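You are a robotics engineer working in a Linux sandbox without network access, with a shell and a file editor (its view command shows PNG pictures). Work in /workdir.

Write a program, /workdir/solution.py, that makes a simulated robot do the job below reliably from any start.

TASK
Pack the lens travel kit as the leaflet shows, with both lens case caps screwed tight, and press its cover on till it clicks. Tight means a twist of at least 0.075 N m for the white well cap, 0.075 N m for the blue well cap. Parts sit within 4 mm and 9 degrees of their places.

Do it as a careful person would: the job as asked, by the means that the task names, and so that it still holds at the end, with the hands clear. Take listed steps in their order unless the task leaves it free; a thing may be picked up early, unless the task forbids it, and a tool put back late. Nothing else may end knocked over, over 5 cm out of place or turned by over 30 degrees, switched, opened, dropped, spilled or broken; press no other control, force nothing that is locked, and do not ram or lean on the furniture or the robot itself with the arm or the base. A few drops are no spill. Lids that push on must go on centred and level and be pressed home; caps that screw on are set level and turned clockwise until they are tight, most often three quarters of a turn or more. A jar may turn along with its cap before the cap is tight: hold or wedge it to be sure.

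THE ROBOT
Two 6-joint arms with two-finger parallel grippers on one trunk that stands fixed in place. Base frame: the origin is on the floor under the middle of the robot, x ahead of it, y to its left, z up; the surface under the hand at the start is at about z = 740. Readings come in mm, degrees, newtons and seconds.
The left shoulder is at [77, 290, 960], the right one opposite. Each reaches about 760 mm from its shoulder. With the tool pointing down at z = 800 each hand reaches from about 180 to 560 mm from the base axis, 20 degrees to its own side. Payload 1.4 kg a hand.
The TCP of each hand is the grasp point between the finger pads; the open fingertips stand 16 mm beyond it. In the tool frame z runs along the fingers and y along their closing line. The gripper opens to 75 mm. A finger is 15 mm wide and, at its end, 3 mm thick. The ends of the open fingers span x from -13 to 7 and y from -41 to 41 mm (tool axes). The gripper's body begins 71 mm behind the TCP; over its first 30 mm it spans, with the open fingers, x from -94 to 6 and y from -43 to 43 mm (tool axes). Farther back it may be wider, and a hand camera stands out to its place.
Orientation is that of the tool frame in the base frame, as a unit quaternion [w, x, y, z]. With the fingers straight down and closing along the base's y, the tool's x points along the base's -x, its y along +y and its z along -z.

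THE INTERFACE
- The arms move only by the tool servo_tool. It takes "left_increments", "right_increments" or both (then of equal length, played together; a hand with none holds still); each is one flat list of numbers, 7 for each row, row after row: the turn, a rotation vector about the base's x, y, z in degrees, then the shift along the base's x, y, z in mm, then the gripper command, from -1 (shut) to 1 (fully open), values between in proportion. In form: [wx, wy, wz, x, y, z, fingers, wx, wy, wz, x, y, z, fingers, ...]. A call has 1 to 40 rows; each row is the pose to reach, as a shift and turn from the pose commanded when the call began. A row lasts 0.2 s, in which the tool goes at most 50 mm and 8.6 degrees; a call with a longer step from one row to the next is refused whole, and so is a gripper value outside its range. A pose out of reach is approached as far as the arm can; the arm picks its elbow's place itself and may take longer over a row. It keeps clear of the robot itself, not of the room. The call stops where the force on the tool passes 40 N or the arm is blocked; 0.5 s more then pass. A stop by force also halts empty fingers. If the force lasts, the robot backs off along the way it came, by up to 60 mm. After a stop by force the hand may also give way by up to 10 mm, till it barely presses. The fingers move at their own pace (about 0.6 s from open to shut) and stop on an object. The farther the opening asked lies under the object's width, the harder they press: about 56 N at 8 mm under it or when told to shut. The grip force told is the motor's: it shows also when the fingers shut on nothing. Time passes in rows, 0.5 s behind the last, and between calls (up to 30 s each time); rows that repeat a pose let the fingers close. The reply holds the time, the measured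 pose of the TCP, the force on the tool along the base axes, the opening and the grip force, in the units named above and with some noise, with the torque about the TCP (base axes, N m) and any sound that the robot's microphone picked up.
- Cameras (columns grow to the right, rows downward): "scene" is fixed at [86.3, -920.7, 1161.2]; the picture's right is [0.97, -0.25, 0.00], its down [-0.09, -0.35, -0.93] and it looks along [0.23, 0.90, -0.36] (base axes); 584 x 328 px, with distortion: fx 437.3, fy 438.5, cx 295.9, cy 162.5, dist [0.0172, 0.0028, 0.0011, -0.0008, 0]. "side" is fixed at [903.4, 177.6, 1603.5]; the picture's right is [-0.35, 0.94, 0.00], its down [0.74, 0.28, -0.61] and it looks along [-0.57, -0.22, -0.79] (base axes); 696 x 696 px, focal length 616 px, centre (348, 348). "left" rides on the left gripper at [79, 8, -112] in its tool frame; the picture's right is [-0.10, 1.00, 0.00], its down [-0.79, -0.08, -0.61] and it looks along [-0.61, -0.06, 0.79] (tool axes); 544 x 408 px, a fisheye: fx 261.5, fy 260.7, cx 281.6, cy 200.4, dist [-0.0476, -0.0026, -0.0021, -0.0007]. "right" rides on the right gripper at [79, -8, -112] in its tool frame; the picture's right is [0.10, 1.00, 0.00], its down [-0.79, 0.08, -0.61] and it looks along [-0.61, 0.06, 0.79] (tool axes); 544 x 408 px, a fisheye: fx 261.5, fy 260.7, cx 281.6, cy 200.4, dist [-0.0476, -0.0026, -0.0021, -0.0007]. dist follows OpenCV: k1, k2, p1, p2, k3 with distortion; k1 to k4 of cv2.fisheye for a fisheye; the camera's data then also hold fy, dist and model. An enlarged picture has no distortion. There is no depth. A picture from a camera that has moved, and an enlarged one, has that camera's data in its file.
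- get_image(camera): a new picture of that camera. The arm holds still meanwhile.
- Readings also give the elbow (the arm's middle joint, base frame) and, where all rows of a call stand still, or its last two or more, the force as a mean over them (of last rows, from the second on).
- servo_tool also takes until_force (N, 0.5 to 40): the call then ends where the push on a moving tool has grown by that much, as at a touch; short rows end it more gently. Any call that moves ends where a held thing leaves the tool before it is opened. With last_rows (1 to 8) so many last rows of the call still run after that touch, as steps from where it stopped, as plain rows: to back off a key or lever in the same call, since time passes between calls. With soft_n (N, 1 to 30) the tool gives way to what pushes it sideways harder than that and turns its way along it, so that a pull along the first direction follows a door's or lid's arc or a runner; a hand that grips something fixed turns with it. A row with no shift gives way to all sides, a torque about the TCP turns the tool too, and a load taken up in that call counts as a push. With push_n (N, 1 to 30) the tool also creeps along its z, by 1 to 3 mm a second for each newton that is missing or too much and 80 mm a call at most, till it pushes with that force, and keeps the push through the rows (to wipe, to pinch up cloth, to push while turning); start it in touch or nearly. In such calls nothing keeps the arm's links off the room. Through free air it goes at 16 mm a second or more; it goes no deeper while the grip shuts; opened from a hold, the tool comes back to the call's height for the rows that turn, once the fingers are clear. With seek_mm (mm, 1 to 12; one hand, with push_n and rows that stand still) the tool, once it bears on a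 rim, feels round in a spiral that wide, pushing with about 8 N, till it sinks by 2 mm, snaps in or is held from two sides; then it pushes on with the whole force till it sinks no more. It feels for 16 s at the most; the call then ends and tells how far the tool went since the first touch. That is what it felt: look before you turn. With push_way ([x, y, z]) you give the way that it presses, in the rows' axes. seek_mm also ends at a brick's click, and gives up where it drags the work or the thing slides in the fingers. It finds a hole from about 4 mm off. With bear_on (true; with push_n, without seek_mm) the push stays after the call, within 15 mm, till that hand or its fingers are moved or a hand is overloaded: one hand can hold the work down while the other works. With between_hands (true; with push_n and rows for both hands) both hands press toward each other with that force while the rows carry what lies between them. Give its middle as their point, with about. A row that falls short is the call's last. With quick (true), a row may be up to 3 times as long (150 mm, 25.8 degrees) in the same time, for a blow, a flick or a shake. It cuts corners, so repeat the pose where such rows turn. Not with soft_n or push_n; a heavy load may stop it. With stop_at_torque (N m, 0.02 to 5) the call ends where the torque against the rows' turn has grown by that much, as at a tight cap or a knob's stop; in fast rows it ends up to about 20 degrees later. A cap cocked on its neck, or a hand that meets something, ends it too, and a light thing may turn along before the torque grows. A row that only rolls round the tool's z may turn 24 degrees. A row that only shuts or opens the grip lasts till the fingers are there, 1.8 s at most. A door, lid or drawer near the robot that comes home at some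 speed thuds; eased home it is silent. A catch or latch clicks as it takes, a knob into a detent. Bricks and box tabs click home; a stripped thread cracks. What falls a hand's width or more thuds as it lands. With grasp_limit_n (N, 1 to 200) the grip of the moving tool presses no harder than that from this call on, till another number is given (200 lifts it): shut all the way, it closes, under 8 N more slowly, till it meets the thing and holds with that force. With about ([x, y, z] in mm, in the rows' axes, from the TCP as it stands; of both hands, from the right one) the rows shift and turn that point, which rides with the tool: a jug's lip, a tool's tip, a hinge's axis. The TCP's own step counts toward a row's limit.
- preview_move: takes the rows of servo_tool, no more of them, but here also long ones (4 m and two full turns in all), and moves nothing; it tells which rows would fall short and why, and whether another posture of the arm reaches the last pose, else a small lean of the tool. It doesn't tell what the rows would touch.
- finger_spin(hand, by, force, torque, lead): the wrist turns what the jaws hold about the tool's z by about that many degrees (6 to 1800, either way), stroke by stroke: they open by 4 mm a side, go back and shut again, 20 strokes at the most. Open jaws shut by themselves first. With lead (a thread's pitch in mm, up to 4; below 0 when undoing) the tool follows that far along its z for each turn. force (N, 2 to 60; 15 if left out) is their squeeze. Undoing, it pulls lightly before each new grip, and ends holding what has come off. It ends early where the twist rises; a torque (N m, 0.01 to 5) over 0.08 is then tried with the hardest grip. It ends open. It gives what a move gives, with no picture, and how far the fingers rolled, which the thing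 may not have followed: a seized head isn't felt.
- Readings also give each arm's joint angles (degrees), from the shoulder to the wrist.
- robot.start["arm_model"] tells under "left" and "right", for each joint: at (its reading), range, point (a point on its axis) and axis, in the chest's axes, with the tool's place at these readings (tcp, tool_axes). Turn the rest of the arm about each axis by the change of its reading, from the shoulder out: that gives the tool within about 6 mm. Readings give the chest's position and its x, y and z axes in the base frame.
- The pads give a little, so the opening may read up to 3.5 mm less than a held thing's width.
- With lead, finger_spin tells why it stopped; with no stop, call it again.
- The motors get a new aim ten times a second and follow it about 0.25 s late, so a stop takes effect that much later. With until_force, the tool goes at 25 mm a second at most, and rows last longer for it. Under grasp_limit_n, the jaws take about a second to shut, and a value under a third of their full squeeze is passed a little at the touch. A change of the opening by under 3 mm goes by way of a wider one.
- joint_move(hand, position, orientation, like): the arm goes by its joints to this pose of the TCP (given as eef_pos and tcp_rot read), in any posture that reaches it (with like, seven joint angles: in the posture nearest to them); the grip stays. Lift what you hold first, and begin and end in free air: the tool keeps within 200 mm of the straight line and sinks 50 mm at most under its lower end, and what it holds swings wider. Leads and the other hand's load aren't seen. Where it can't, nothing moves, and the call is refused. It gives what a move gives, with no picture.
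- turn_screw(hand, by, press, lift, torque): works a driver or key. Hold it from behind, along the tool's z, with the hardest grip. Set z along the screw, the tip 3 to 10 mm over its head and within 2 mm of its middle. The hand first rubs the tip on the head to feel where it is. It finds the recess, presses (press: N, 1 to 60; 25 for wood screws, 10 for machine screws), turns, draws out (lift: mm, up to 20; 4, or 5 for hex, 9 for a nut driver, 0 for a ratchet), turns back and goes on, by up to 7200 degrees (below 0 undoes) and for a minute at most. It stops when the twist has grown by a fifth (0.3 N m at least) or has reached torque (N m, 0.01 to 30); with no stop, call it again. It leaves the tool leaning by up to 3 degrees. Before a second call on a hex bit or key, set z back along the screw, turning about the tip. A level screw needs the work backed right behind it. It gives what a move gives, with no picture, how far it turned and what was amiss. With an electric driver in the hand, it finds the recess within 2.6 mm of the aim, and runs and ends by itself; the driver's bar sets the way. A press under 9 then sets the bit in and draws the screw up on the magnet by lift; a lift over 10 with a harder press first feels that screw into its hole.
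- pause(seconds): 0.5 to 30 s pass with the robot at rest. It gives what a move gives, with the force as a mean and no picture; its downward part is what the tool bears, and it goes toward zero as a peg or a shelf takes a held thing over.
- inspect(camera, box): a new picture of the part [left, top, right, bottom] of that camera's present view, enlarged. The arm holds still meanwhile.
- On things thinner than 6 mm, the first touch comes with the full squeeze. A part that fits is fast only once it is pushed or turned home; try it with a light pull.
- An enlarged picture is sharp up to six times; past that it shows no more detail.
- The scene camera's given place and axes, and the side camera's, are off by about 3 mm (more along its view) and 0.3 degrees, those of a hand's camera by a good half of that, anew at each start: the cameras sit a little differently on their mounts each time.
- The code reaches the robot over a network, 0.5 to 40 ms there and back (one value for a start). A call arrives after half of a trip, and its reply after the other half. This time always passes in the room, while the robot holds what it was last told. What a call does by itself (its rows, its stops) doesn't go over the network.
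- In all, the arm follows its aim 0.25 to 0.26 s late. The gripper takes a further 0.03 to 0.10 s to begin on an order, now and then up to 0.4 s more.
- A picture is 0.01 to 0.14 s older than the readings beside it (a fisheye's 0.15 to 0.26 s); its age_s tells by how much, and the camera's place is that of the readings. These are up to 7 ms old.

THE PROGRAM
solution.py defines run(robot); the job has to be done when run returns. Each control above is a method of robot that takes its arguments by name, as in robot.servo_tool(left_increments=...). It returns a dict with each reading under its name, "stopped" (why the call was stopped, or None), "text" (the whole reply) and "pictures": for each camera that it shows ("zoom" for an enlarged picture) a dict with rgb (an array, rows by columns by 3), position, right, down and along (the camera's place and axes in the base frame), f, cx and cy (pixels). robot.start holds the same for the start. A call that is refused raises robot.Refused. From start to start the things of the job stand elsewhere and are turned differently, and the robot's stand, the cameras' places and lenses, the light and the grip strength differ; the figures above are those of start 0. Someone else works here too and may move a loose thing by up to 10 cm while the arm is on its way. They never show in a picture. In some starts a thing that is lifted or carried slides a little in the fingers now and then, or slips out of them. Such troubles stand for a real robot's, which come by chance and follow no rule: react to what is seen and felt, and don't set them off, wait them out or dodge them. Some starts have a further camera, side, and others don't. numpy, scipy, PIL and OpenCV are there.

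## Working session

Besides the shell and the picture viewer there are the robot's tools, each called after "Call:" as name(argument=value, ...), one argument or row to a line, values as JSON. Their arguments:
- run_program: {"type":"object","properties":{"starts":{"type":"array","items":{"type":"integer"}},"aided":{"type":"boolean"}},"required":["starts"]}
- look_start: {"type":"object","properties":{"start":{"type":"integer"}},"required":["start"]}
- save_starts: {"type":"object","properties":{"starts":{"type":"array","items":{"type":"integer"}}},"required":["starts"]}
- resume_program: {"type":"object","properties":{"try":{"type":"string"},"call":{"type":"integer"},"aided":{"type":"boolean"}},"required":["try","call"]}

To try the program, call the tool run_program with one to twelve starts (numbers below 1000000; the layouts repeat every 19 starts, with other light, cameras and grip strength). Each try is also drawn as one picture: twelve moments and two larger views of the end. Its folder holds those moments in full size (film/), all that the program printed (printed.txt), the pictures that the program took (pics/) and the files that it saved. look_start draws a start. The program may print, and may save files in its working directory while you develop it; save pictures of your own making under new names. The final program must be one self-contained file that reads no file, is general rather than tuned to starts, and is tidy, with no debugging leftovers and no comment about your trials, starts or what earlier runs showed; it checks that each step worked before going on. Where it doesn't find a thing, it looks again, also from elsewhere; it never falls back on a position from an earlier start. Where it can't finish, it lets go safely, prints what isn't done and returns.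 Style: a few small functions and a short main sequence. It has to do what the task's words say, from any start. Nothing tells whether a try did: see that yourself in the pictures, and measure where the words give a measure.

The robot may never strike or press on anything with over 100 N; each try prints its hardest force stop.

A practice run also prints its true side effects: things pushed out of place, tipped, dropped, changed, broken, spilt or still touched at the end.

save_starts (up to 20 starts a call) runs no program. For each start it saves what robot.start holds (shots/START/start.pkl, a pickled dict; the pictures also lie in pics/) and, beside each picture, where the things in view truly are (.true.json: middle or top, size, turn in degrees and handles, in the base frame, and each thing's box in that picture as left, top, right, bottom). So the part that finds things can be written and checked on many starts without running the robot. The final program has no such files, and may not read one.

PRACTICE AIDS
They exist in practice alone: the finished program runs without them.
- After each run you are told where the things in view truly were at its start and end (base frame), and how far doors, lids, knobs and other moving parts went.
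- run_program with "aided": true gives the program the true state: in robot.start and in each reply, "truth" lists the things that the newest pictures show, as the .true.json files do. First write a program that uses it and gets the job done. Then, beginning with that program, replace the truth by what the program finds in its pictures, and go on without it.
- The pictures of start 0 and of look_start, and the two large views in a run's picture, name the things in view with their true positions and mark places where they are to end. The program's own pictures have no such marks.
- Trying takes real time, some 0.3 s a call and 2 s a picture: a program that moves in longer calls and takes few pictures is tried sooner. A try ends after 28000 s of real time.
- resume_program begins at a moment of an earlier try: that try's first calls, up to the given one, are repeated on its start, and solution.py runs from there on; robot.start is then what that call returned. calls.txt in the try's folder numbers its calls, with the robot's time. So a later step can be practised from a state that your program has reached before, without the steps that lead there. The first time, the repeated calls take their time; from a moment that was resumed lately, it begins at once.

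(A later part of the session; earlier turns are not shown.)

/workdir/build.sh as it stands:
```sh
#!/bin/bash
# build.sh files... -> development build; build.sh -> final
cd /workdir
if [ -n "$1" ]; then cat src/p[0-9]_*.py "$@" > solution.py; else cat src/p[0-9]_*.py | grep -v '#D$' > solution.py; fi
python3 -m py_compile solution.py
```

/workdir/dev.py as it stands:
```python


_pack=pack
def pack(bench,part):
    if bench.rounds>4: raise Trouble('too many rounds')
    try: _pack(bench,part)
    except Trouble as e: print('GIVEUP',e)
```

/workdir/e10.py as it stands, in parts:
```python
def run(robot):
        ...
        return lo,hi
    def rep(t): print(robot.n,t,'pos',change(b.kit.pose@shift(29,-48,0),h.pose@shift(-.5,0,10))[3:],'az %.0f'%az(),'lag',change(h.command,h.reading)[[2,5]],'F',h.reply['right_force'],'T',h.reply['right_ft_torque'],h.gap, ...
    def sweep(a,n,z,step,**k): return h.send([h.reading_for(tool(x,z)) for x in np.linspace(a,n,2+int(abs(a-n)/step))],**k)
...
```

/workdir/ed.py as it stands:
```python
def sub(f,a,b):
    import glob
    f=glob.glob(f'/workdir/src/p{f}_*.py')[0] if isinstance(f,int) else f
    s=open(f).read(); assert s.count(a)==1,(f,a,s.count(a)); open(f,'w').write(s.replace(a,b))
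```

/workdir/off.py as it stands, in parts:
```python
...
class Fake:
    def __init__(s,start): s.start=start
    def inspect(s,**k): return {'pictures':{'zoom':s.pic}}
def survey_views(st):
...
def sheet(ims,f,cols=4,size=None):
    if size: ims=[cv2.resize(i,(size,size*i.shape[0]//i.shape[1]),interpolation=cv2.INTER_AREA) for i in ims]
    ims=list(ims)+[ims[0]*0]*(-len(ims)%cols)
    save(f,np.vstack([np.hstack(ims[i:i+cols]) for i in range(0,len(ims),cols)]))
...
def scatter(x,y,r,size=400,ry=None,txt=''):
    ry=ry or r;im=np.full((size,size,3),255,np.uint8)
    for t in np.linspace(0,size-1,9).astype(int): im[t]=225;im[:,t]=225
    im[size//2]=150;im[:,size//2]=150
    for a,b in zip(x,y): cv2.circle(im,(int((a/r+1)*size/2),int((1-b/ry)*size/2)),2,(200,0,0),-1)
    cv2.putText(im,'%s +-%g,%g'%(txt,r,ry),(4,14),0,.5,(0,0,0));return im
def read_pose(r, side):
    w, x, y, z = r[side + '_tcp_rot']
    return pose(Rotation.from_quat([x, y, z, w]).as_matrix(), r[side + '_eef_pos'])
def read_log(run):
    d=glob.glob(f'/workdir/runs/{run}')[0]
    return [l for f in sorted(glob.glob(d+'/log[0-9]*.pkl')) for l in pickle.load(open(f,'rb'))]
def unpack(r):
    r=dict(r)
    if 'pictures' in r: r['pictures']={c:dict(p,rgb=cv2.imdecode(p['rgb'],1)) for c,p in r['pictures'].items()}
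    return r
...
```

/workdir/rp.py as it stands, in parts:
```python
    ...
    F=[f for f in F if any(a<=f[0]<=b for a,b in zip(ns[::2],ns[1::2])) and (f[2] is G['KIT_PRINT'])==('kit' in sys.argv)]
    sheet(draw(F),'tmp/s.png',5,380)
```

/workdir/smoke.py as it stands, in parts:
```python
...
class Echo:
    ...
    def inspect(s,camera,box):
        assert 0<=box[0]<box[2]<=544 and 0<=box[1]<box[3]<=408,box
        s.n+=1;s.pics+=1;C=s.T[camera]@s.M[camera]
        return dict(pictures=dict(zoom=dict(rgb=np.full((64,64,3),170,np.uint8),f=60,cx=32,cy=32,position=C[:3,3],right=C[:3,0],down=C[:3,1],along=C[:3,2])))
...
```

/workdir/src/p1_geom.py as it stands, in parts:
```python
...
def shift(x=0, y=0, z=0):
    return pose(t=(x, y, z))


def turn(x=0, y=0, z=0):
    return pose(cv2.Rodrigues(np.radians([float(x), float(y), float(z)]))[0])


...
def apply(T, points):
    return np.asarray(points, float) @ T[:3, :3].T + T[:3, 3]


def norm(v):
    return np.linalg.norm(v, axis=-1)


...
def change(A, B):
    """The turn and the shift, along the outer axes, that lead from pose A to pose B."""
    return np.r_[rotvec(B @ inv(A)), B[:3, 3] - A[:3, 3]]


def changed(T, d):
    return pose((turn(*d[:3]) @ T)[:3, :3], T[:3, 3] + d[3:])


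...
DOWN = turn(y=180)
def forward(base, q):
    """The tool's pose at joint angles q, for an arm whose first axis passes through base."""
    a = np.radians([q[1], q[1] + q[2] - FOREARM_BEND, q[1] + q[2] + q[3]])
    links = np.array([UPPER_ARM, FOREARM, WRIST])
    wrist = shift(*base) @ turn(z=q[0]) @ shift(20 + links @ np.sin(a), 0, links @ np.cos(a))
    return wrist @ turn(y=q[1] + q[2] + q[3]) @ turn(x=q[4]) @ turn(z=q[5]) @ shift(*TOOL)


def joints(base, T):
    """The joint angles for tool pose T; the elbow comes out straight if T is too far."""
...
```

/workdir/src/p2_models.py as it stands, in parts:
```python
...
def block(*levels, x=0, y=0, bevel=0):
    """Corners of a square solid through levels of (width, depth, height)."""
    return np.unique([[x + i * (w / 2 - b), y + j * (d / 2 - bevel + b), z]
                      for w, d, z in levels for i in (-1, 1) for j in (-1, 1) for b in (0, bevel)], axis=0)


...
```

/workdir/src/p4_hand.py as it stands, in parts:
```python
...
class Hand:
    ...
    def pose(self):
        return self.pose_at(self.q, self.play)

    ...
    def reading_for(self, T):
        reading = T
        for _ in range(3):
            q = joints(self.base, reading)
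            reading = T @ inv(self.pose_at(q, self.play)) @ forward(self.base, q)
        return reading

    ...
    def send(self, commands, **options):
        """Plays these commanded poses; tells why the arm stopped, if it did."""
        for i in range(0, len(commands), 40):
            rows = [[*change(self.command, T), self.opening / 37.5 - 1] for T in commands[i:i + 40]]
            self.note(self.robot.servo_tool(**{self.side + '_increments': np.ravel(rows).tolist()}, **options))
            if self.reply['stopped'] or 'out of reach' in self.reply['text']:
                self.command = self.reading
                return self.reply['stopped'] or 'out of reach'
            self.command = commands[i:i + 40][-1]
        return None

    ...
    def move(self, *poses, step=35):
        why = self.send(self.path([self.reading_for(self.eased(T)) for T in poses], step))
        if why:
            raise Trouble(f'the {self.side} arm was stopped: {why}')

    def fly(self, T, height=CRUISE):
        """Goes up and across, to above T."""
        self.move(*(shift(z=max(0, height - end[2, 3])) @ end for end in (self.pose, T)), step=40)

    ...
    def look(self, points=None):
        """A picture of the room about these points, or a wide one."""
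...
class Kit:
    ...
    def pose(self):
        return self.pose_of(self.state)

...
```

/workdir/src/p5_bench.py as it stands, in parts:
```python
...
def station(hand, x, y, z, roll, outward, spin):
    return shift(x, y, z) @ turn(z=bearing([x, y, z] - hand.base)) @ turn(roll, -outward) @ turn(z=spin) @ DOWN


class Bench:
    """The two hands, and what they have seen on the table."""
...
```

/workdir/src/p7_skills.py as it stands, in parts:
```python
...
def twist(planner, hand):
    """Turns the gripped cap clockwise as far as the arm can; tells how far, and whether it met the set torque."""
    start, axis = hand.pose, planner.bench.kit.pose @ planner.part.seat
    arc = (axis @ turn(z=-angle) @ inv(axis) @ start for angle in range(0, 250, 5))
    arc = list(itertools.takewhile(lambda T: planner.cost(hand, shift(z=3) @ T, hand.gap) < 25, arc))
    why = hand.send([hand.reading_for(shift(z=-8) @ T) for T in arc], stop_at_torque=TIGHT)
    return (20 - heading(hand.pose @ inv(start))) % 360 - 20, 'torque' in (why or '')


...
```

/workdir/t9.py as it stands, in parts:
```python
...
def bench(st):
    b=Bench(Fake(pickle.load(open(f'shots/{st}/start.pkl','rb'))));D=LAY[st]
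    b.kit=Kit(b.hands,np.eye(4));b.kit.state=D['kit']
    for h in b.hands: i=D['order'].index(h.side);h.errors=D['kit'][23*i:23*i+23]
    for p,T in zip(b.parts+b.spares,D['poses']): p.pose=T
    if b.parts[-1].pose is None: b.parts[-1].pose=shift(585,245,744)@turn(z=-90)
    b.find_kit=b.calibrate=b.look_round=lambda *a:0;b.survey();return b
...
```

Call:
run_program(
  starts=[0,1,2,3,7,12],
  aided=true,
)

```text
start 0: the program ran to its end; ended at 1070 s after 644 calls; force stops 0; side effects: none; picture: runs/021_start0/film.png
truly, at the start (base frame, mm): travel kit base middle [443.0, -10.0, 752.0], turned 178.0 degrees; blue lens blister middle [361.0, 384.0, 769.0], turned -93.0 degrees; purple lens blister middle [359.0, 340.0, 769.0], turned -93.0 degrees; purple lens blister middle [357.0, 296.0, 769.0], turned -93.0 degrees; blue lens blister middle [353.0, 208.0, 769.0], turned -93.0 degrees; purple lens blister middle [309.0, 386.0, 769.0], turned -93.0 degrees; blue lens blister middle [307.0, 342.0, 769.0], turned -93.0 degrees; blue lens blister middle [303.0, 255.0, 769.0], turned -93.0 degrees; purple lens blister middle [301.0, 211.0, 769.0], turned -93.0 degrees; sealed solution bottle middle [553.0, -191.0, 779.0], turned 4.0 degrees; sealed saline bottle middle [286.0, -194.0, 779.0], turned -115.0 degrees; sealed cleaner bottle middle [465.0, -451.0, 775.0], turned 105.0 degrees; sealed drops bottle middle [536.0, -300.0, 774.0], turned -173.0 degrees; tweezers tube middle [465.0, -283.0, 779.0], turned -90.0 degrees; lens wand middle [465.0, -348.0, 774.0], turned -90.0 degrees; pocket mirror middle [465.0, -203.0, 778.0], turned -90.0 degrees
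truly, at the end (base frame, mm): travel kit base middle [433.0, -20.0, 752.0], turned 165.0 degrees; blue lens blister middle [513.0, -24.0, 770.0], turned 166.0 degrees; purple lens blister middle [465.0, -33.0, 771.0], turned -177.0 degrees; purple lens blister middle [458.0, -75.0, 767.0], turned 175.0 degrees; blue lens blister middle [507.0, -43.0, 770.0], turned 165.0 degrees; purple lens blister middle [456.0, 16.0, 767.0], turned 176.0 degrees; blue lens blister middle [522.0, 15.0, 770.0], turned 166.0 degrees; blue lens blister middle [517.0, -4.0, 770.0], turned 165.0 degrees; purple lens blister middle [301.0, 211.0, 769.0], turned -93.0 degrees; sealed solution bottle middle [553.0, -191.0, 779.0], turned 4.0 degrees; sealed saline bottle middle [286.0, -194.0, 779.0], turned -115.0 degrees; sealed cleaner bottle middle [465.0, -451.0, 775.0], turned 105.0 degrees; sealed drops bottle middle [536.0, -300.0, 774.0], turned -173.0 degrees; tweezers tube middle [465.0, -283.0, 779.0], turned -90.0 degrees; lens wand middle [465.0, -348.0, 774.0], turned -90.0 degrees; pocket mirror middle [465.0, -203.0, 778.0], turned -90.0 degrees




















































































































































































































































































































































































































































































































































































































































































































































































































































































































































































































































































































































































































































































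


















































































































































































































































































































































































































































































































































































































































































































































































































































































































































































































































































































































































































































































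calls 644 real 1908 cpu 114

start 1: the program ran to its end; ended at 467 s after 230 calls; force stops 0; side effects: none; picture: runs/021_start1/film.png
truly, at the start (base frame, mm): travel kit base middle [412.0, -75.0, 752.0], turned -99.0 degrees; blue lens blister middle [295.0, 288.0, 769.0], turned -86.0 degrees; purple lens blister middle [298.0, 245.0, 769.0], turned -86.0 degrees; purple lens blister middle [302.0, 201.0, 769.0], turned -86.0 degrees; blue lens blister middle [308.0, 113.0, 769.0], turned -86.0 degrees; purple lens blister middle [243.0, 285.0, 769.0], turned -86.0 degrees; blue lens blister middle [246.0, 241.0, 769.0], turned -86.0 degrees; blue lens blister middle [253.0, 153.0, 769.0], turned -86.0 degrees; purple lens blister middle [256.0, 109.0, 769.0], turned -86.0 degrees; sealed solution bottle middle [659.0, -378.0, 775.0], turned 111.0 degrees; sealed saline bottle middle [281.0, -201.0, 775.0], turned -108.0 degrees; sealed cleaner bottle middle [444.0, -224.0, 775.0], turned -88.0 degrees; sealed drops bottle middle [502.0, -461.0, 774.0], turned -81.0 degrees; tweezers tube middle [415.0, -383.0, 779.0], turned -90.0 degrees; lens wand middle [415.0, -448.0, 774.0], turned -90.0 degrees; pocket mirror middle [415.0, -303.0, 778.0], turned -90.0 degrees
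truly, at the end (base frame, mm): travel kit base middle [412.0, -75.0, 752.0], turned -99.0 degrees; blue lens blister middle [295.0, 288.0, 769.0], turned -86.0 degrees; purple lens blister middle [298.0, 245.0, 769.0], turned -86.0 degrees; purple lens blister middle [302.0, 201.0, 769.0], turned -86.0 degrees; blue lens blister middle [308.0, 113.0, 769.0], turned -86.0 degrees; purple lens blister middle [243.0, 285.0, 769.0], turned -86.0 degrees; blue lens blister middle [246.0, 241.0, 769.0], turned -86.0 degrees; blue lens blister middle [253.0, 153.0, 769.0], turned -86.0 degrees; purple lens blister middle [256.0, 109.0, 769.0], turned -86.0 degrees; sealed solution bottle middle [659.0, -378.0, 775.0], turned 111.0 degrees; sealed saline bottle middle [281.0, -201.0, 775.0], turned -108.0 degrees; sealed cleaner bottle middle [444.0, -224.0, 775.0], turned -88.0 degrees; sealed drops bottle middle [507.0, -462.0, 774.0], turned -80.0 degrees; tweezers tube middle [414.0, -384.0, 779.0], turned -80.0 degrees; lens wand middle [415.0, -448.0, 774.0], turned -89.0 degrees; pocket mirror middle [376.0, -297.0, 755.0], turned -92.0 degrees

















































































































































































































































































































































































































































































































































































































































































































































































































































































































































































































































































































































































































































































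






















































































































































































































































































































































































































































































































































































































































































































































































































































































































































































































































































































































































































































































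calls 230 real 777 cpu 105

start 2: the program ran to its end; ended at 617 s after 302 calls; force stops 0; side effects: none; picture: runs/021_start2/film.png
truly, at the start (base frame, mm): travel kit base middle [496.0, -59.0, 752.0], turned -81.0 degrees; blue lens blister middle [412.0, 346.0, 769.0], turned -93.0 degrees; purple lens blister middle [409.0, 303.0, 769.0], turned -93.0 degrees; purple lens blister middle [407.0, 259.0, 769.0], turned -93.0 degrees; blue lens blister middle [402.0, 171.0, 769.0], turned -93.0 degrees; purple lens blister middle [360.0, 349.0, 769.0], turned -93.0 degrees; blue lens blister middle [357.0, 305.0, 769.0], turned -93.0 degrees; blue lens blister middle [352.0, 218.0, 769.0], turned -93.0 degrees; purple lens blister middle [350.0, 174.0, 769.0], turned -93.0 degrees; sealed solution bottle middle [685.0, -292.0, 775.0], turned 96.0 degrees; sealed saline bottle middle [485.0, -544.0, 775.0], turned -62.0 degrees; sealed cleaner bottle middle [744.0, -383.0, 775.0], turned -134.0 degrees; sealed drops bottle middle [472.0, -262.0, 774.0], turned 147.0 degrees; tweezers tube middle [515.0, -333.0, 779.0], turned -90.0 degrees; lens wand middle [515.0, -398.0, 774.0], turned -90.0 degrees; pocket mirror middle [515.0, -253.0, 778.0], turned -90.0 degrees
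truly, at the end (base frame, mm): travel kit base middle [532.0, -96.0, 752.0], turned -122.0 degrees; blue lens blister middle [412.0, 346.0, 769.0], turned -93.0 degrees; purple lens blister middle [409.0, 303.0, 769.0], turned -93.0 degrees; purple lens blister middle [407.0, 259.0, 769.0], turned -93.0 degrees; blue lens blister middle [402.0, 171.0, 769.0], turned -93.0 degrees; purple lens blister middle [360.0, 349.0, 769.0], turned -93.0 degrees; blue lens blister middle [357.0, 305.0, 769.0], turned -93.0 degrees; blue lens blister middle [352.0, 218.0, 769.0], turned -93.0 degrees; purple lens blister middle [350.0, 174.0, 769.0], turned -93.0 degrees; sealed solution bottle middle [685.0, -292.0, 775.0], turned 96.0 degrees; sealed saline bottle middle [485.0, -544.0, 775.0], turned -62.0 degrees; sealed cleaner bottle middle [744.0, -383.0, 775.0], turned -134.0 degrees; sealed drops bottle middle [453.0, -338.0, 774.0], turned 143.0 degrees; tweezers tube middle [492.0, -412.0, 779.0], turned -93.0 degrees; lens wand middle [488.0, -476.0, 774.0], turned -93.0 degrees; pocket mirror middle [496.0, -331.0, 778.0], turned -93.0 degrees

















































































































































































































































































































































































































































































































































































































































































































































































































































































































































































































































































































































































































































































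





















































































































































































































































































































































































































































































































































































































































































































































































































































































































































































































































































































































































































































































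calls 302 real 1011 cpu 127

start 3: the program ran to its end; ended at 952 s after 707 calls; force stops 0; side effects: none; picture: runs/021_start3/film.png
truly, at the start (base frame, mm): travel kit base middle [404.0, -36.0, 752.0], turned -93.0 degrees; blue lens blister middle [362.0, 315.0, 769.0], turned -90.0 degrees; purple lens blister middle [361.0, 271.0, 769.0], turned -90.0 degrees; purple lens blister middle [361.0, 227.0, 769.0], turned -90.0 degrees; blue lens blister middle [361.0, 139.0, 769.0], turned -90.0 degrees; purple lens blister middle [310.0, 315.0, 769.0], turned -90.0 degrees; blue lens blister middle [309.0, 271.0, 769.0], turned -90.0 degrees; blue lens blister middle [309.0, 183.0, 769.0], turned -90.0 degrees; purple lens blister middle [309.0, 139.0, 769.0], turned -90.0 degrees; sealed solution bottle middle [320.0, -487.0, 775.0], turned -58.0 degrees; sealed saline bottle middle [240.0, -156.0, 775.0], turned 7.0 degrees; sealed cleaner bottle middle [480.0, -459.0, 775.0], turned -87.0 degrees; sealed drops bottle middle [548.0, -15.0, 770.0], turned 19.0 degrees; tweezers tube middle [465.0, -333.0, 779.0], turned -90.0 degrees; lens wand middle [465.0, -398.0, 774.0], turned -90.0 degrees; pocket mirror middle [465.0, -253.0, 778.0], turned -90.0 degrees
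truly, at the end (base frame, mm): travel kit base middle [415.0, -46.0, 752.0], turned -107.0 degrees; blue lens blister middle [442.0, 27.0, 770.0], turned -107.0 degrees; purple lens blister middle [428.0, -19.0, 770.0], turned -106.0 degrees; purple lens blister middle [410.0, -7.0, 775.0], turned -107.0 degrees; blue lens blister middle [423.0, 33.0, 770.0], turned -106.0 degrees; purple lens blister middle [370.0, -2.0, 770.0], turned -107.0 degrees; blue lens blister middle [404.0, 39.0, 770.0], turned -105.0 degrees; blue lens blister middle [384.0, 45.0, 770.0], turned -106.0 degrees; purple lens blister middle [390.0, -7.0, 770.0], turned -107.0 degrees; sealed solution bottle middle [483.0, 14.0, 781.0], turned 89.0 degrees; sealed saline bottle middle [470.0, -29.0, 781.0], turned -101.0 degrees; sealed cleaner bottle middle [458.0, -73.0, 781.0], turned -59.0 degrees; sealed drops bottle middle [445.0, -110.0, 776.0], turned 61.0 degrees; tweezers tube middle [439.0, -144.0, 779.0], turned -63.0 degrees; lens wand middle [405.0, -133.0, 774.0], turned 57.0 degrees; pocket mirror middle [418.0, -92.0, 778.0], turned -107.0 degrees






















































































































































































































































































































































































































































































































































































































































































































































































































































































































































































































































































































































































































































































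

















































































































































































































































































































































































































































































































































































































































































































































































































































































































































































































































































































































































































































































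calls 707 real 1862 cpu 69

start 7: the program ran to its end; ended at 823 s after 452 calls; force stops 1, the hardest at 40 N; side effects: none; picture: runs/021_start7/film.png
truly, at the start (base frame, mm): travel kit base middle [414.0, 144.0, 752.0], turned -107.0 degrees; blue lens blister middle [343.0, 502.0, 769.0], turned -89.0 degrees; purple lens blister middle [343.0, 458.0, 769.0], turned -89.0 degrees; purple lens blister middle [344.0, 414.0, 769.0], turned -89.0 degrees; blue lens blister middle [346.0, 326.0, 769.0], turned -89.0 degrees; purple lens blister middle [291.0, 502.0, 769.0], turned -89.0 degrees; blue lens blister middle [291.0, 458.0, 769.0], turned -89.0 degrees; blue lens blister middle [293.0, 370.0, 769.0], turned -89.0 degrees; purple lens blister middle [294.0, 326.0, 769.0], turned -89.0 degrees; sealed solution bottle middle [413.0, -321.0, 775.0], turned 141.0 degrees; sealed saline bottle middle [270.0, 39.0, 775.0], turned 85.0 degrees; sealed cleaner bottle middle [352.0, -16.0, 775.0], turned 174.0 degrees; sealed drops bottle middle [281.0, -264.0, 774.0], turned -46.0 degrees; tweezers tube middle [465.0, -183.0, 779.0], turned -90.0 degrees; lens wand middle [465.0, -248.0, 774.0], turned -90.0 degrees; pocket mirror middle [465.0, -103.0, 778.0], turned -90.0 degrees
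truly, at the end (base frame, mm): travel kit base middle [415.0, 40.0, 752.0], turned 176.0 degrees; blue lens blister middle [343.0, 501.0, 769.0], turned -86.0 degrees; purple lens blister middle [344.0, 457.0, 769.0], turned -88.0 degrees; purple lens blister middle [345.0, 413.0, 769.0], turned -88.0 degrees; blue lens blister middle [348.0, 325.0, 769.0], turned -88.0 degrees; purple lens blister middle [291.0, 500.0, 769.0], turned -88.0 degrees; blue lens blister middle [292.0, 456.0, 769.0], turned -88.0 degrees; blue lens blister middle [295.0, 368.0, 769.0], turned -88.0 degrees; purple lens blister middle [295.0, 324.0, 769.0], turned -88.0 degrees; sealed solution bottle middle [413.0, -321.0, 775.0], turned 141.0 degrees; sealed saline bottle middle [270.0, 39.0, 775.0], turned 85.0 degrees; sealed cleaner bottle middle [288.0, -24.0, 775.0], turned -158.0 degrees; sealed drops bottle middle [281.0, -264.0, 774.0], turned -46.0 degrees; tweezers tube middle [465.0, -183.0, 779.0], turned -90.0 degrees; lens wand middle [465.0, -248.0, 774.0], turned -90.0 degrees; pocket mirror middle [465.0, -103.0, 778.0], turned -90.0 degrees






















































































































































































































































































































































































































































































































































































































































































































































































































































































































































































































































































































































































































































































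
















































































































































































































































































































































































































































































































































































































































































































































































































































































































































































































































































































































































































































































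calls 452 real 1355 cpu 151

start 12: the program ran to its end; ended at 1158 s after 570 calls; force stops 0; side effects: none; picture: runs/021_start12/film.png
truly, at the start (base frame, mm): travel kit base middle [526.0, -25.0, 752.0], turned -119.0 degrees; blue lens blister middle [449.0, 343.0, 769.0], turned -86.0 degrees; purple lens blister middle [451.0, 299.0, 769.0], turned -86.0 degrees; purple lens blister middle [454.0, 255.0, 769.0], turned -86.0 degrees; blue lens blister middle [460.0, 167.0, 769.0], turned -86.0 degrees; purple lens blister middle [397.0, 340.0, 769.0], turned -86.0 degrees; blue lens blister middle [400.0, 296.0, 769.0], turned -86.0 degrees; blue lens blister middle [405.0, 208.0, 769.0], turned -86.0 degrees; purple lens blister middle [408.0, 164.0, 769.0], turned -86.0 degrees; sealed solution bottle middle [483.0, -257.0, 779.0], turned 41.0 degrees; sealed saline bottle middle [666.0, -309.0, 779.0], turned -163.0 degrees; sealed cleaner bottle middle [467.0, -362.0, 779.0], turned 41.0 degrees; sealed drops bottle middle [635.0, -189.0, 770.0], turned -80.0 degrees; tweezers tube middle [565.0, -333.0, 779.0], turned -90.0 degrees; lens wand middle [565.0, -398.0, 774.0], turned -90.0 degrees; pocket mirror middle [565.0, -253.0, 778.0], turned -90.0 degrees
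truly, at the end (base frame, mm): travel kit base middle [495.0, -77.0, 752.0], turned 174.0 degrees; blue lens blister middle [449.0, 343.0, 769.0], turned -86.0 degrees; purple lens blister middle [451.0, 299.0, 769.0], turned -86.0 degrees; purple lens blister middle [454.0, 255.0, 769.0], turned -86.0 degrees; blue lens blister middle [460.0, 167.0, 769.0], turned -86.0 degrees; purple lens blister middle [397.0, 340.0, 769.0], turned -86.0 degrees; blue lens blister middle [400.0, 296.0, 769.0], turned -86.0 degrees; blue lens blister middle [405.0, 208.0, 769.0], turned -86.0 degrees; purple lens blister middle [408.0, 164.0, 769.0], turned -86.0 degrees; sealed solution bottle middle [483.0, -257.0, 779.0], turned 41.0 degrees; sealed saline bottle middle [666.0, -309.0, 779.0], turned -163.0 degrees; sealed cleaner bottle middle [467.0, -362.0, 779.0], turned 41.0 degrees; sealed drops bottle middle [635.0, -189.0, 770.0], turned -80.0 degrees; tweezers tube middle [565.0, -333.0, 779.0], turned -90.0 degrees; lens wand middle [565.0, -398.0, 774.0], turned -90.0 degrees; pocket mirror middle [565.0, -253.0, 778.0], turned -90.0 degrees



















































































































































































































































































































































































































































































































































































































































































































































































































































































































































































































































































































































































































































































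



















































































































































































































































































































































































































































































































































































































































































































































































































































































































































































































































































































































































































































































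calls 570 real 1861 cpu 230
```

```bash
cd /workdir && cat > pr.sh <<'E'
#!/bin/bash
# pr.sh run [pattern-to-drop]
grep . /workdir/runs/$1/printed.txt | grep -v "${2:- kit \|settle\|TEXT\| find }" | tr -s ' ' | sed 's/\] \[.*//' | cut -c1-130
E
chmod +x pr.sh; for s in 0 1 2 3 7 12; do echo "-- $s"; ./pr.sh 021_start$s | grep 'twist\|^The\|GIVE\|Stop' | cut -c1-90 | head -22; done
```

```text
-- 0
 twist right tilt 12 turn 35 False 31.0 [-1.2 1.49 12.83]
 twist right tilt 10 turn 204 False 31.3 [ 0.14 -0.35 8.26]
 twist right tilt 9 turn 33 True 31.0 [ 0.81 -1.28 8.32]
 twist right tilt 15 turn 1 True 31.0 [-0.09 -0.46 10.38]
 twist right tilt 8 turn 65 False 31.0 [ 1.72 -1.24 9.01]
 twist right tilt 1 turn 209 True 31.0 [1.28 0.48 6.74]
 twist right tilt 0 turn 4 True 31.0 [1.79 0.96 7.04]
The purple blister: it would not go in.
The purple blister: it would not go in.
The purple blister: it is not where it was.
The purple blister: it would not go in.
The purple blister: the right arm was stopped: out of reach.
GIVEUP the purple blister could not be packed
Stopped: too many rounds. Not done: purple blister, purple blister, purple blister, purple
-- 1
The white cap: it is not in the fingers as it should be.
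The white cap: the left arm was stopped: out of reach.
The white cap: the left arm was stopped: out of reach.
The white cap: the left arm was stopped: out of reach.
The white cap: the left arm was stopped: out of reach.
GIVEUP the white cap could not be packed
Stopped: too many rounds. Not done: white cap, blue cap, blue blister, blue blister, blue 
-- 2
 twist right tilt 44 turn 19 False 31.0 [ 2.57 1.44 12.08]
 twist right tilt 6 turn 194 False 31.0 [-0.99 -1.3 8.36]
 twist right tilt 6 turn 191 False 31.0 [-2.93 -2.19 10.19]
 twist right tilt 9 turn 191 False 31.2 [-15.19 -3.33 4.32]
 twist right tilt 2 turn 104 True 30.5 [-5.89 5.13 7.18]
The white cap: something is in the way of the right hand.
The white cap: the right arm was stopped: out of reach.
The white cap: it is not where it was.
The white cap: no hand gets at it.
The white cap: the right arm was stopped: out of reach.
GIVEUP the white cap could not be packed
Stopped: too many rounds. Not done: white cap, blue cap, blue blister, blue blister, blue 
-- 3
 twist right tilt 3 turn 180 False 30.9 [1.03 0.5 9.94]
 twist right tilt 6 turn 184 False 31.1 [1.82 0.48 5.96]
 twist right tilt 4 turn 87 True 30.9 [-1.64 -0.26 8.56]
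 twist right tilt 6 turn 2 True 31.1 [ 1.07 -1. 6.96]
 twist right tilt 6 turn 170 False 30.9 [0.05 0.3 9.08]
 twist right tilt 7 turn 185 False 31.2 [10.57 2.89 9.82]
 twist right tilt 8 turn 185 False 31.7 [13.5 3.3 8.79]
 twist right tilt 5 turn 185 False 32.0 [ 3.91 -6.03 7.71]
 twist right tilt 5 turn 186 False 31.9 [ 5.1 -10.97 7.68]
 twist right tilt 7 turn 185 False 31.9 [ 8.49 -6.38 7.3 ]
 twist right tilt 5 turn 25 True 31.2 [-1.09 0.25 6.73]
 twist right tilt 10 turn 2 True 31.5 [-0.87 -0.44 7.59]
-- 7
 twist right tilt 14 turn 30 False 30.8 [ 0.74 0.77 13.2 ]
 twist right tilt 10 turn 189 False 30.9 [ 0.03 -0.43 9.47]
 twist right tilt 10 turn 54 True 30.9 [-0.17 0.81 8.5 ]
 twist right tilt 10 turn 2 True 30.9 [0.05 2.68 7.16]
 twist right tilt 26 turn 120 False 31.1 [ 1.02 -0.55 8.22]
 twist right tilt 1 turn 217 False 31.2 [-4.23 2.36 4.19]
 twist right tilt 0 turn 9 True 31.2 [-1.17 3.54 7.03]
The blue cap: it does not sit in its place.
 twist left tilt 5 turn 64 False 31.2 [10.77 -3.38 11.23]
The blue cap: something is in the way of the left hand.
GIVEUP the blue cap is not in sight
The blue blister: something is in the way of the left hand.
The blue blister: something is in the way of the left hand.
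The blue blister: something is in the way of the left hand.
The blue blister: something is in the way of the left hand.
The blue blister: the left arm was stopped: stopped in row 4 (left hand): the force on the
GIVEUP the blue blister could not be packed
Stopped: too many rounds. Not done: blue cap, blue blister, blue blister, blue blister, bl
-- 12
The white cap: it is not where it was.
The white cap: it is not where it was.
 twist right tilt 49 turn 144 False 31.0 [ 0.62 -2.07 12.21]
 twist right tilt 5 turn 187 False 31.0 [-0.19 -0.68 8.55]
 twist right tilt 4 turn 6 True 31.0 [1.13 0.38 8.89]
The blue cap: something is in the way of the right hand.
 twist right tilt 4 turn 146 False 31.0 [-7.27 1.67 5.96]
 twist right tilt 16 turn 186 False 31.0 [-0.11 3.12 9.2 ]
 twist right tilt 16 turn 186 False 31.0 [ 1.53 3.83 10.43]
 twist right tilt 16 turn 186 False 31.0 [0.1 6.48 8.44]
 twist right tilt 15 turn 186 False 30.4 [-0.73 1.66 9.22]
 twist right tilt 16 turn 186 False 31.0 [-2.59 5.2 10.11]
 twist right tilt 15 turn -0 False 0.0 [-0.71 0.07 10.17]
 twist right tilt 15 turn -0 False 0.0 [-0.61 -0.07 8.35]
 twist right tilt 15 turn 0 False 0.0 [ 1.84 -0.07 7.07]
The blue cap: it did not get tight.
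The blue cap: it is not where it was.
The blue cap: it is not where it was.
The blue cap: it is not where it was.
GIVEUP the blue cap could not be packed
Stopped: too many rounds. Not done: blue cap, blue blister, blue blister, blue blister, bl
```

```bash
cd /workdir && cat > tw.py <<'E'
from off import *
np.set_printoptions(precision=1,suppress=True,linewidth=170)
for run in sys.argv[1:]:
  L=read_log(run);C={s:read_pose(L[0][2],s) for s in('left','right')};print(run)
  for n,(name,k,r) in enumerate(L):
    for s in C:
      if s+'_increments' in k:
        C[s]=changed(C[s],np.array(k[s+'_increments'][-7:-1]));T=read_pose(r,s)
        if 'stop_at_torque' in k and not r['stopped']: print(n,len(k[s+'_increments'])//7,'lag',change(C[s],T)[2:],'F',r[s+'_force'],'Tz',r[s+'_ft_torque'][2],'r %.0f'%norm(T[:2,3]-[60,300 if s=='left' else -300]))
        if r['stopped'] or 'out of reach' in r['text']: C[s]=T
E
python3 tw.py 021_start0 021_start2 021_start3 021_start7 021_start12 | tr -s ' '; for s in 3 12; do grep . runs/021_start$s/printed.txt | grep -A1 twist | grep kit | sed 's/.*) \[//; s/\].*//' | tr -s ' ' | tr '\n' '|'; echo; done
```

```text
021_start0
105 8 lag [ 0.3 -0.6 2.3 7.7] F [5.2, 2.7, 1.8] Tz 0.05 r 492
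113 40 lag [0.3 1.3 0.5 6.4] F [5.4, 5.2, 2.0] Tz 0.04 r 491
114 2 lag [0.4 1.2 0.1 6.3] F [5.7, 4.1, 2.6] Tz 0.09 r 491
161 14 lag [-0.5 1.1 0.8 7. ] F [-3.1, -3.2, 3.0] Tz 0.04 r 463
171 40 lag [0.2 1.8 0.6 6.6] F [6.9, 5.6, 1.7] Tz 0.19 r 463
021_start2
133 5 lag [ 0.8 0.1 -2.1 8.3] F [-5.8, -4.7, 2.3] Tz 0.06 r 443
142 40 lag [0.4 0.8 0.1 6.2] F [4.9, 1.3, 2.5] Tz 0.08 r 444
150 40 lag [3.6 1.2 1.5 8.1] F [6.7, 0.4, 1.2] Tz 0.73 r 446
162 40 lag [ 4. 6.5 11.8 7.7] F [-4.8, -1.6, 5.8] Tz 0.7 r 456
021_start3
97 37 lag [-0.1 1.1 2. 7.7] F [2.5, -0.4, 3.2] Tz 0.07 r 381
106 38 lag [0.4 0.2 0.8 5.7] F [0.3, -0.2, 6.4] Tz 0.08 r 381
151 35 lag [-0.2 1.2 1.9 7.3] F [2.3, -0.3, 5.1] Tz 0.06 r 348
159 38 lag [ 0.1 2.7 8.6 10.6] F [3.3, 0.2, 5.0] Tz 0.1 r 356
167 38 lag [ 0.3 3.6 12.2 8.4] F [5.9, 3.8, 1.1] Tz 0.07 r 358
176 38 lag [-0.3 7.6 1.3 7.8] F [0.0, -1.0, 4.4] Tz 0.03 r 355
184 38 lag [-0.7 13.9 0.5 8.5] F [2.5, -0.9, 5.9] Tz 0.07 r 359
195 38 lag [-0.4 9. 4.9 7.4] F [3.8, 1.4, 4.0] Tz -0.05 r 359
021_start7
99 7 lag [ 0.3 0.4 -1. 8. ] F [-8.9, -14.4, 1.6] Tz 0.03 r 526
108 39 lag [ 0.4 1.9 -0.7 7.3] F [0.5, 1.0, 2.1] Tz 0.08 r 527
157 25 lag [ 0.3 -1.4 -1.4 7. ] F [-7.2, -13.1, 3.0] Tz 0.01 r 484
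168 40 lag [ 2.5 -4.7 4.6 4.8] F [3.5, 5.2, 0.9] Tz 0.46 r 485
169 5 lag [ 2.6 -3.8 4.4 4.5] F [3.3, 1.9, 2.1] Tz 0.48 r 485
209 14 lag [ 0.5 7.7 -8.5 9.4] F [1.4, -1.9, 3.7] Tz 0.04 r 374
021_start12
197 30 lag [ 0.7 0.5 -1. 7.3] F [-9.0, -11.6, 3.1] Tz 0.05 r 496
206 39 lag [ 2.7 -0.6 -0.8 6.7] F [6.4, 2.3, 2.4] Tz 0.52 r 494
277 30 lag [-0.7 8.4 1. 8.4] F [9.9, 4.1, 1.0] Tz 0.08 r 461
285 38 lag [-0.6 2.5 -3.8 7.4] F [-4.4, -3.9, 2.2] Tz 0.1 r 455
293 38 lag [-0.4 0.6 -2.3 7.7] F [-8.7, -7.0, 3.5] Tz 0.09 r 453
301 38 lag [-0.7 3.1 -3.8 7.8] F [-7.8, -5.9, 3.6] Tz 0.11 r 455
309 38 lag [-0.4 0.3 -0.1 8.1] F [6.2, 4.5, 1.5] Tz 0.01 r 456
317 38 lag [-0.5 4.7 -1. 8. ] F [-2.6, -2.7, 3.2] Tz 0.09 r 457
403.26 -35.44 -93.5 |403.24 -35.33 -93.49|403.96 -36.64 -94.72|405.18 -38.34 -98.23|406.2 -38.2 -98.24|406.25 -38.1 -98.23|406.27 -38.15 -98.23|406.25 -38.16 -98.24|406.28 -38.11 -98.23|406.29 -38.21 -98.24| 413.54 -45.75 -105.67| 414.02 -46.69 -107. |
 533.88 -22.03 -118.99| kit right None [ 534.16 -21.82 -118.98| kit right None [ 534.16 -21.82 -118.98| kit right None [ 534.16 -21.82 -118.98| kit right None [ 534.16 -21.82 -118.98| kit right None [ 534.16 -21.82 -118.98| kit right None [ 534.16 -21.82 -118.98| kit right None [ 534.16 -21.82 -118.98| kit right None [ 534.16 -21.82 -118.98| kit right None [ 534.16 -21.82 -118.98| kit right None [ 534.16 -21.82 -118.98| kit right None [ 534.16 -21.82 -118.98|
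```

```bash
cd /workdir && grep . runs/021_start3/printed.txt | sed -n '/== blue cap/,/== blue blister/p' | tr -s ' ' | cut -c1-120 | head -48
```

```text
== blue cap 131 right cost 3.9 width 32 tilt 0 [ 544.71 -133.83 740.77] 
 pre 0.94 [-0. -0.01 -0. 1.36 -0.35 -0.63] z 740.1
 pre 0.94 [ 0.01 0. -0. -0.06 -0.03 0.38] z 740.5
 settle [-1.46 1.9 -1.1 ]
 settle [-0.48 0.12 -0.09]
 gap 30.9 57.9
 kit right (1.0, 880) [406.06 -38.17 -98.24] [-0.04 0.08 -0.01 -0.45 -0.09 0.07]
 seen 1.00 [ 0.06 0.9 0. 0.54 -1.55 -0.58] [0.78 0.66 0.03 0.25 0.07 0.37]
 kit right (0.91, 635) [406.21 -38.3 -98.24] [ 0.03 0.04 0.04 -0.31 0.09 0.1 ]
 kit left (0.98, 858) [406.19 -38.29 -98.25] [ 0.01 -0.02 0.04 -0.14 -0.3 -0.07]
 seen 0.57 [ 1.75 4.7 0. -0.78 0.17 -0.88] [0.76 0.69 0.03 0.11 0.04 0.13]
 peck [0. 0.] [ 0.72 0.12 -0.17 -0.47 0.49 -6.48]
 home [ 0.86 -0.06 -0.32 0.79 1.22 0.19]
 twist right tilt 6 turn 170 False 30.9 [0.05 0.3 9.08]
 kit right (1.0, 1257) [406.2 -38.2 -98.24] [ 0.01 0.03 -0.04 -0.04 -0.19 0.09]
 kit right (0.93, 669) [406.23 -38.19 -98.24] [ 0.02 -0.02 -0.01 -0.13 -0.08 -0.18]
 settle [-1.49 0.73 0.72]
 twist right tilt 7 turn 185 False 31.2 [10.57 2.89 9.82]
 kit right (1.0, 1382) [406.25 -38.1 -98.23] [ 0.03 0.06 -0.05 0.16 -0.33 0.23]
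 kit right (0.93, 665) [406.26 -38.11 -98.23] [ 0.01 0.02 0.01 -0.03 0.07 0.02]
 settle [-0.76 0.15 -0.36]
 twist right tilt 8 turn 185 False 31.7 [13.5 3.3 8.79]
 kit right (1.0, 1290) [406.27 -38.15 -98.23] [0.04 0.04 0.05 0.02 0.2 0.12]
 kit right (0.93, 669) [406.26 -38.15 -98.23] [ 0.04 -0. 0.03 0.16 0.04 -0.2 ]
 settle [-0.52 -1.48 -1.15]
 settle [ 0.02 -0.65 0.63]
 twist right tilt 5 turn 185 False 32.0 [ 3.91 -6.03 7.71]
 kit right (0.99, 1290) [406.25 -38.16 -98.24] [-0.01 0.05 0.1 0. -0.05 0.01]
 kit right (0.93, 665) [406.29 -38.14 -98.22] [-0.17 0.15 -0.15 -0.16 -0.21 -0.48]
 settle [-1.01 -1.07 0.89]
 twist right tilt 5 turn 186 False 31.9 [ 5.1 -10.97 7.68]
 kit right (1.0, 1512) [406.28 -38.11 -98.23] [ 0.02 0.08 0.12 0.31 -0.28 -0.03]
 kit right (0.92, 656) [406.28 -38.1 -98.24] [ 0.02 -0.01 0.15 0.2 -0.2 -0.13]
 settle [-3.21 0.13 0.12]
 settle [0.47 0.95 1.89]
 settle [0.55 1.23 1.69]
 settle [0.55 1.23 1.69]
 twist right tilt 7 turn 185 False 31.9 [ 8.49 -6.38 7.3 ]
 kit right (0.99, 1293) [406.29 -38.21 -98.24] [ 0.04 0.05 0.32 -0.22 0.55 0.19]
 kit right (0.93, 665) [406.25 -38.18 -98.25] [ 0. -0.01 0.1 0.45 -0.41 -0.03]
 settle [-0.4 -1.28 1.46]
 settle [ 0.81 -0.14 1.64]
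 TEXT 204 servo_tool ['stopped in row 9 (right hand): the torque grew by the amount asked; the commanded pose is now the
 twist right tilt 5 turn 25 True 31.2 [-1.09 0.25 6.73]
 kit right (0.89, 658) [ 413.54 -45.75 -105.67] [ 0.12 -0.2 0.03 -0.14 -0.12 -0.38]
 kit right (0.91, 644) [ 413.45 -45.87 -105.6 ] [ 0.17 -0.16 0.01 -0.06 -0.07 -0.12]
 settle [ 0.38 -2.45 1.62]
 settle [ 0.33 -1.51 1.71]
```

```bash
cd /workdir && cat > pics.py <<'E'
# pics.py run a,b[,c,d] [side] -> tmp/s.png raw pictures
from off import *
L=read_log(sys.argv[1]);ns=list(map(int,sys.argv[2].split(',')));I=[]
for n,(name,k,r) in enumerate(L):
    if name=='inspect' and any(a<=n<=b for a,b in zip(ns[::2],ns[1::2])) and k['camera'].startswith((sys.argv+[''])[3]):
        im=cv2.resize(unpack(r)['pictures']['zoom']['rgb'],(544,544));cv2.putText(im,'%d %s'%(n,k['camera'][0]),(4,30),0,1.1,(255,255,0),2);I.append(im)
sheet(I,'tmp/s.png',min(5,len(I)),320)
E
python3 pics.py 021_start3 140,172
```

```text
(no output)
```

View /workdir/tmp/s.png

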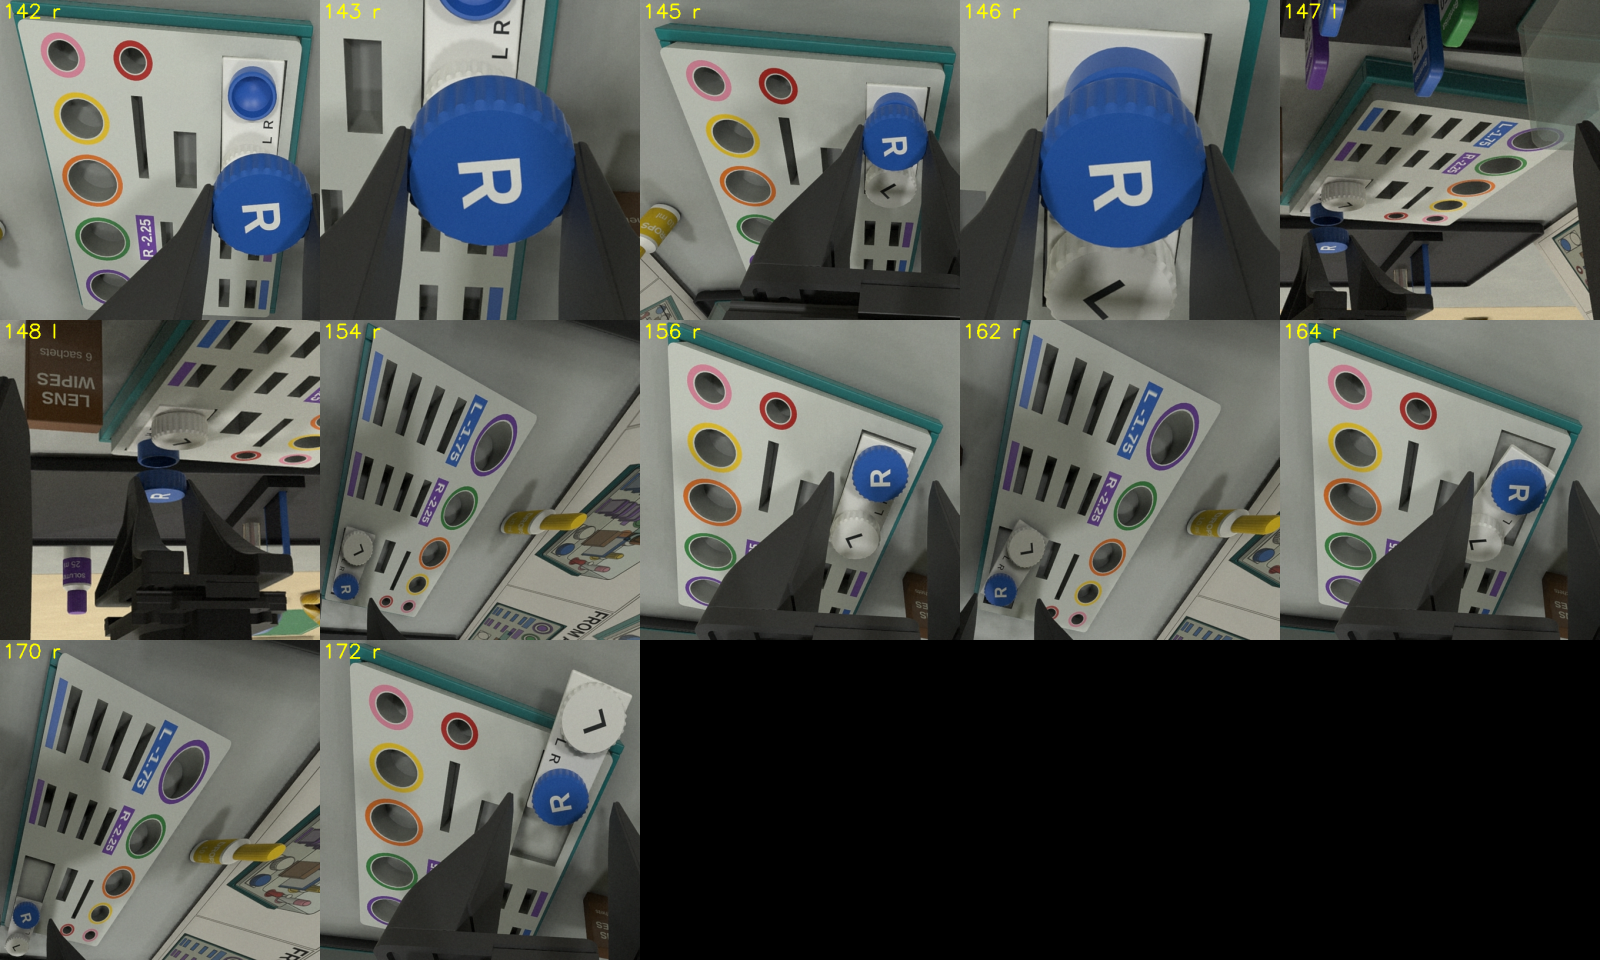

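```bash
cd /workdir
cat > q.py <<'E'
from off import *
np.set_printoptions(precision=2,suppress=True,linewidth=170)
D=[];W=[]
for run in ['021_start%d'%s for s in(0,2,3,7,12)]:
  L=read_log(run);C={s:read_pose(L[0][2],s) for s in('left','right')};bad=set()
  for n,(name,k,r) in enumerate(L):
    for s in C:
      if s+'_increments' in k:
        C[s]=changed(C[s],np.array(k[s+'_increments'][-7:-1]));T=read_pose(r,s);base=np.array([60,300 if s=='left' else -300,960])
        if 'out of reach' in r['text']: bad.add(s)
        if r['stopped']: C[s]=T;continue
        if s in bad: continue
        q=joints(base,T);J=np.array([change(T,forward(base,q+.01*e))/.01 for e in np.eye(6)]);J[:,3:]*=57.3/1000
        D.append(np.radians(q-joints(base,C[s])));W.append(J@np.r_[r[s+'_ft_torque'],r[s+'_force']])
  del L
D=np.array(D);W=np.array(W);print(len(D))
ims=[]
for i in range(6):
    m=abs(D[:,i])>np.percentile(abs(D[:,i]),90);k=np.median(W[m,i]/D[m,i]);print(i,'k %.1f'%k,'resid %.2f'%np.std(W[:,i]-k*D[:,i]))
    ims.append(scatter(np.degrees(D[:,i]),W[:,i],3,300,[4,4,4,1.5,.8,.8][i],'j%d'%(i+1)))
sheet(ims,'tmp/s.png',6)
E
python3 q.py
```

```text
1338
0 k 1.6 resid 0.37
1 k 61.8 resid 1.03
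2 k 17.6 resid 1.73
3 k -2.2 resid 1.35
4 k 3.8 resid 0.14
5 k -0.2 resid 0.18
```

View /workdir/tmp/s.png

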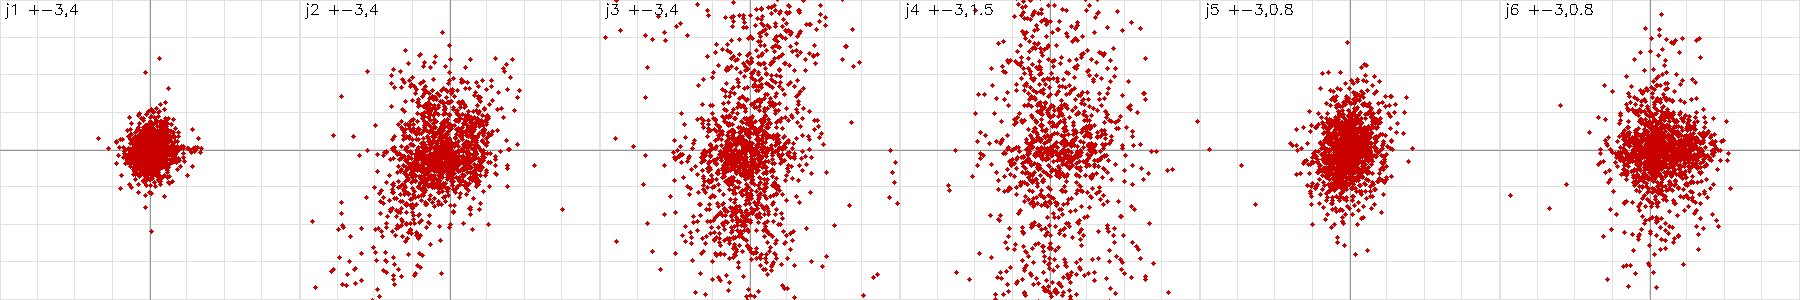

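```bash
cd /workdir && cat > q.py <<'E'
from t9 import *
b=bench(11);print(b.tray[:2,3],[(p.name[:5],p.pose[:2,3].round()) for p in b.parts if p.pose[1,3]<-300])
E
python3 q.py; cat > e11.py <<'E'
def run(robot):
    b=Bench(robot);h,l=b.hands
    kit=[t for t in robot.start['truth'] if 'kit' in str(t)][0];print(kit)
    if '404' in str(kit):
        T=lambda z,t,r:shift(60,-300)@turn(z=-10)@shift(r,0,z)@turn(y=-t)@DOWN
        h.opening=30
        for t,r in((85,720),(75,715)):
            h.move(T(900,t,r));h.move(T(850,t,r))
            for z in range(846,785,-4):
                why=h.send([h.reading_for(T(z,t,r))]*3);print(t,z,change(T(z,t,r),h.pose),h.reply['right_force'],why)
                if why or h.pose[2,3]-z>12: break
            robot.inspect(camera='scene',box=[330,100,584,328])
            h.move(T(900,t,r))
        h.move(shift(400,-150,1000)@DOWN)
        for y,z,a in((60,1020,60),):
            l.move(shift(400,y,z)@turn(z=-90)@turn(y=-a)@DOWN)
            for sp in(0,60,-60):
                h.move(shift(400,-150,1000)@turn(z=sp)@DOWN);l.look(apply(h.pose,block((80,80,-80),(80,80,-160),x=80)))
    else:
        h.opening=0
        for x,y,t,sp in((380,-480,0,0),(380,-480,0,80),(380,-480,0,-80),(400,-480,30,0),(300,-480,0,0)):
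            T=lambda z:station(h,x,y,z,0,t,sp)
            h.fly(T(790));h.move(T(775))
            for z in(760,750,742,734,726,718,710,718,726,734,742,750,760):
                why=h.send([h.reading_for(T(z))]*4);print(x,t,sp,z,h.q-joints(h.base,h.command),h.reply['right_force'],why)
            h.move(T(790))
E
./build.sh e11.py rec.py
```

```text
[ 371.26 -222.14] [('blue ', array([ 627., -319.])), ('blue ', array([ 456., -591.])), ('wand', array([ 411., -300.])), ('salin', array([ 460., -411.]))]
```

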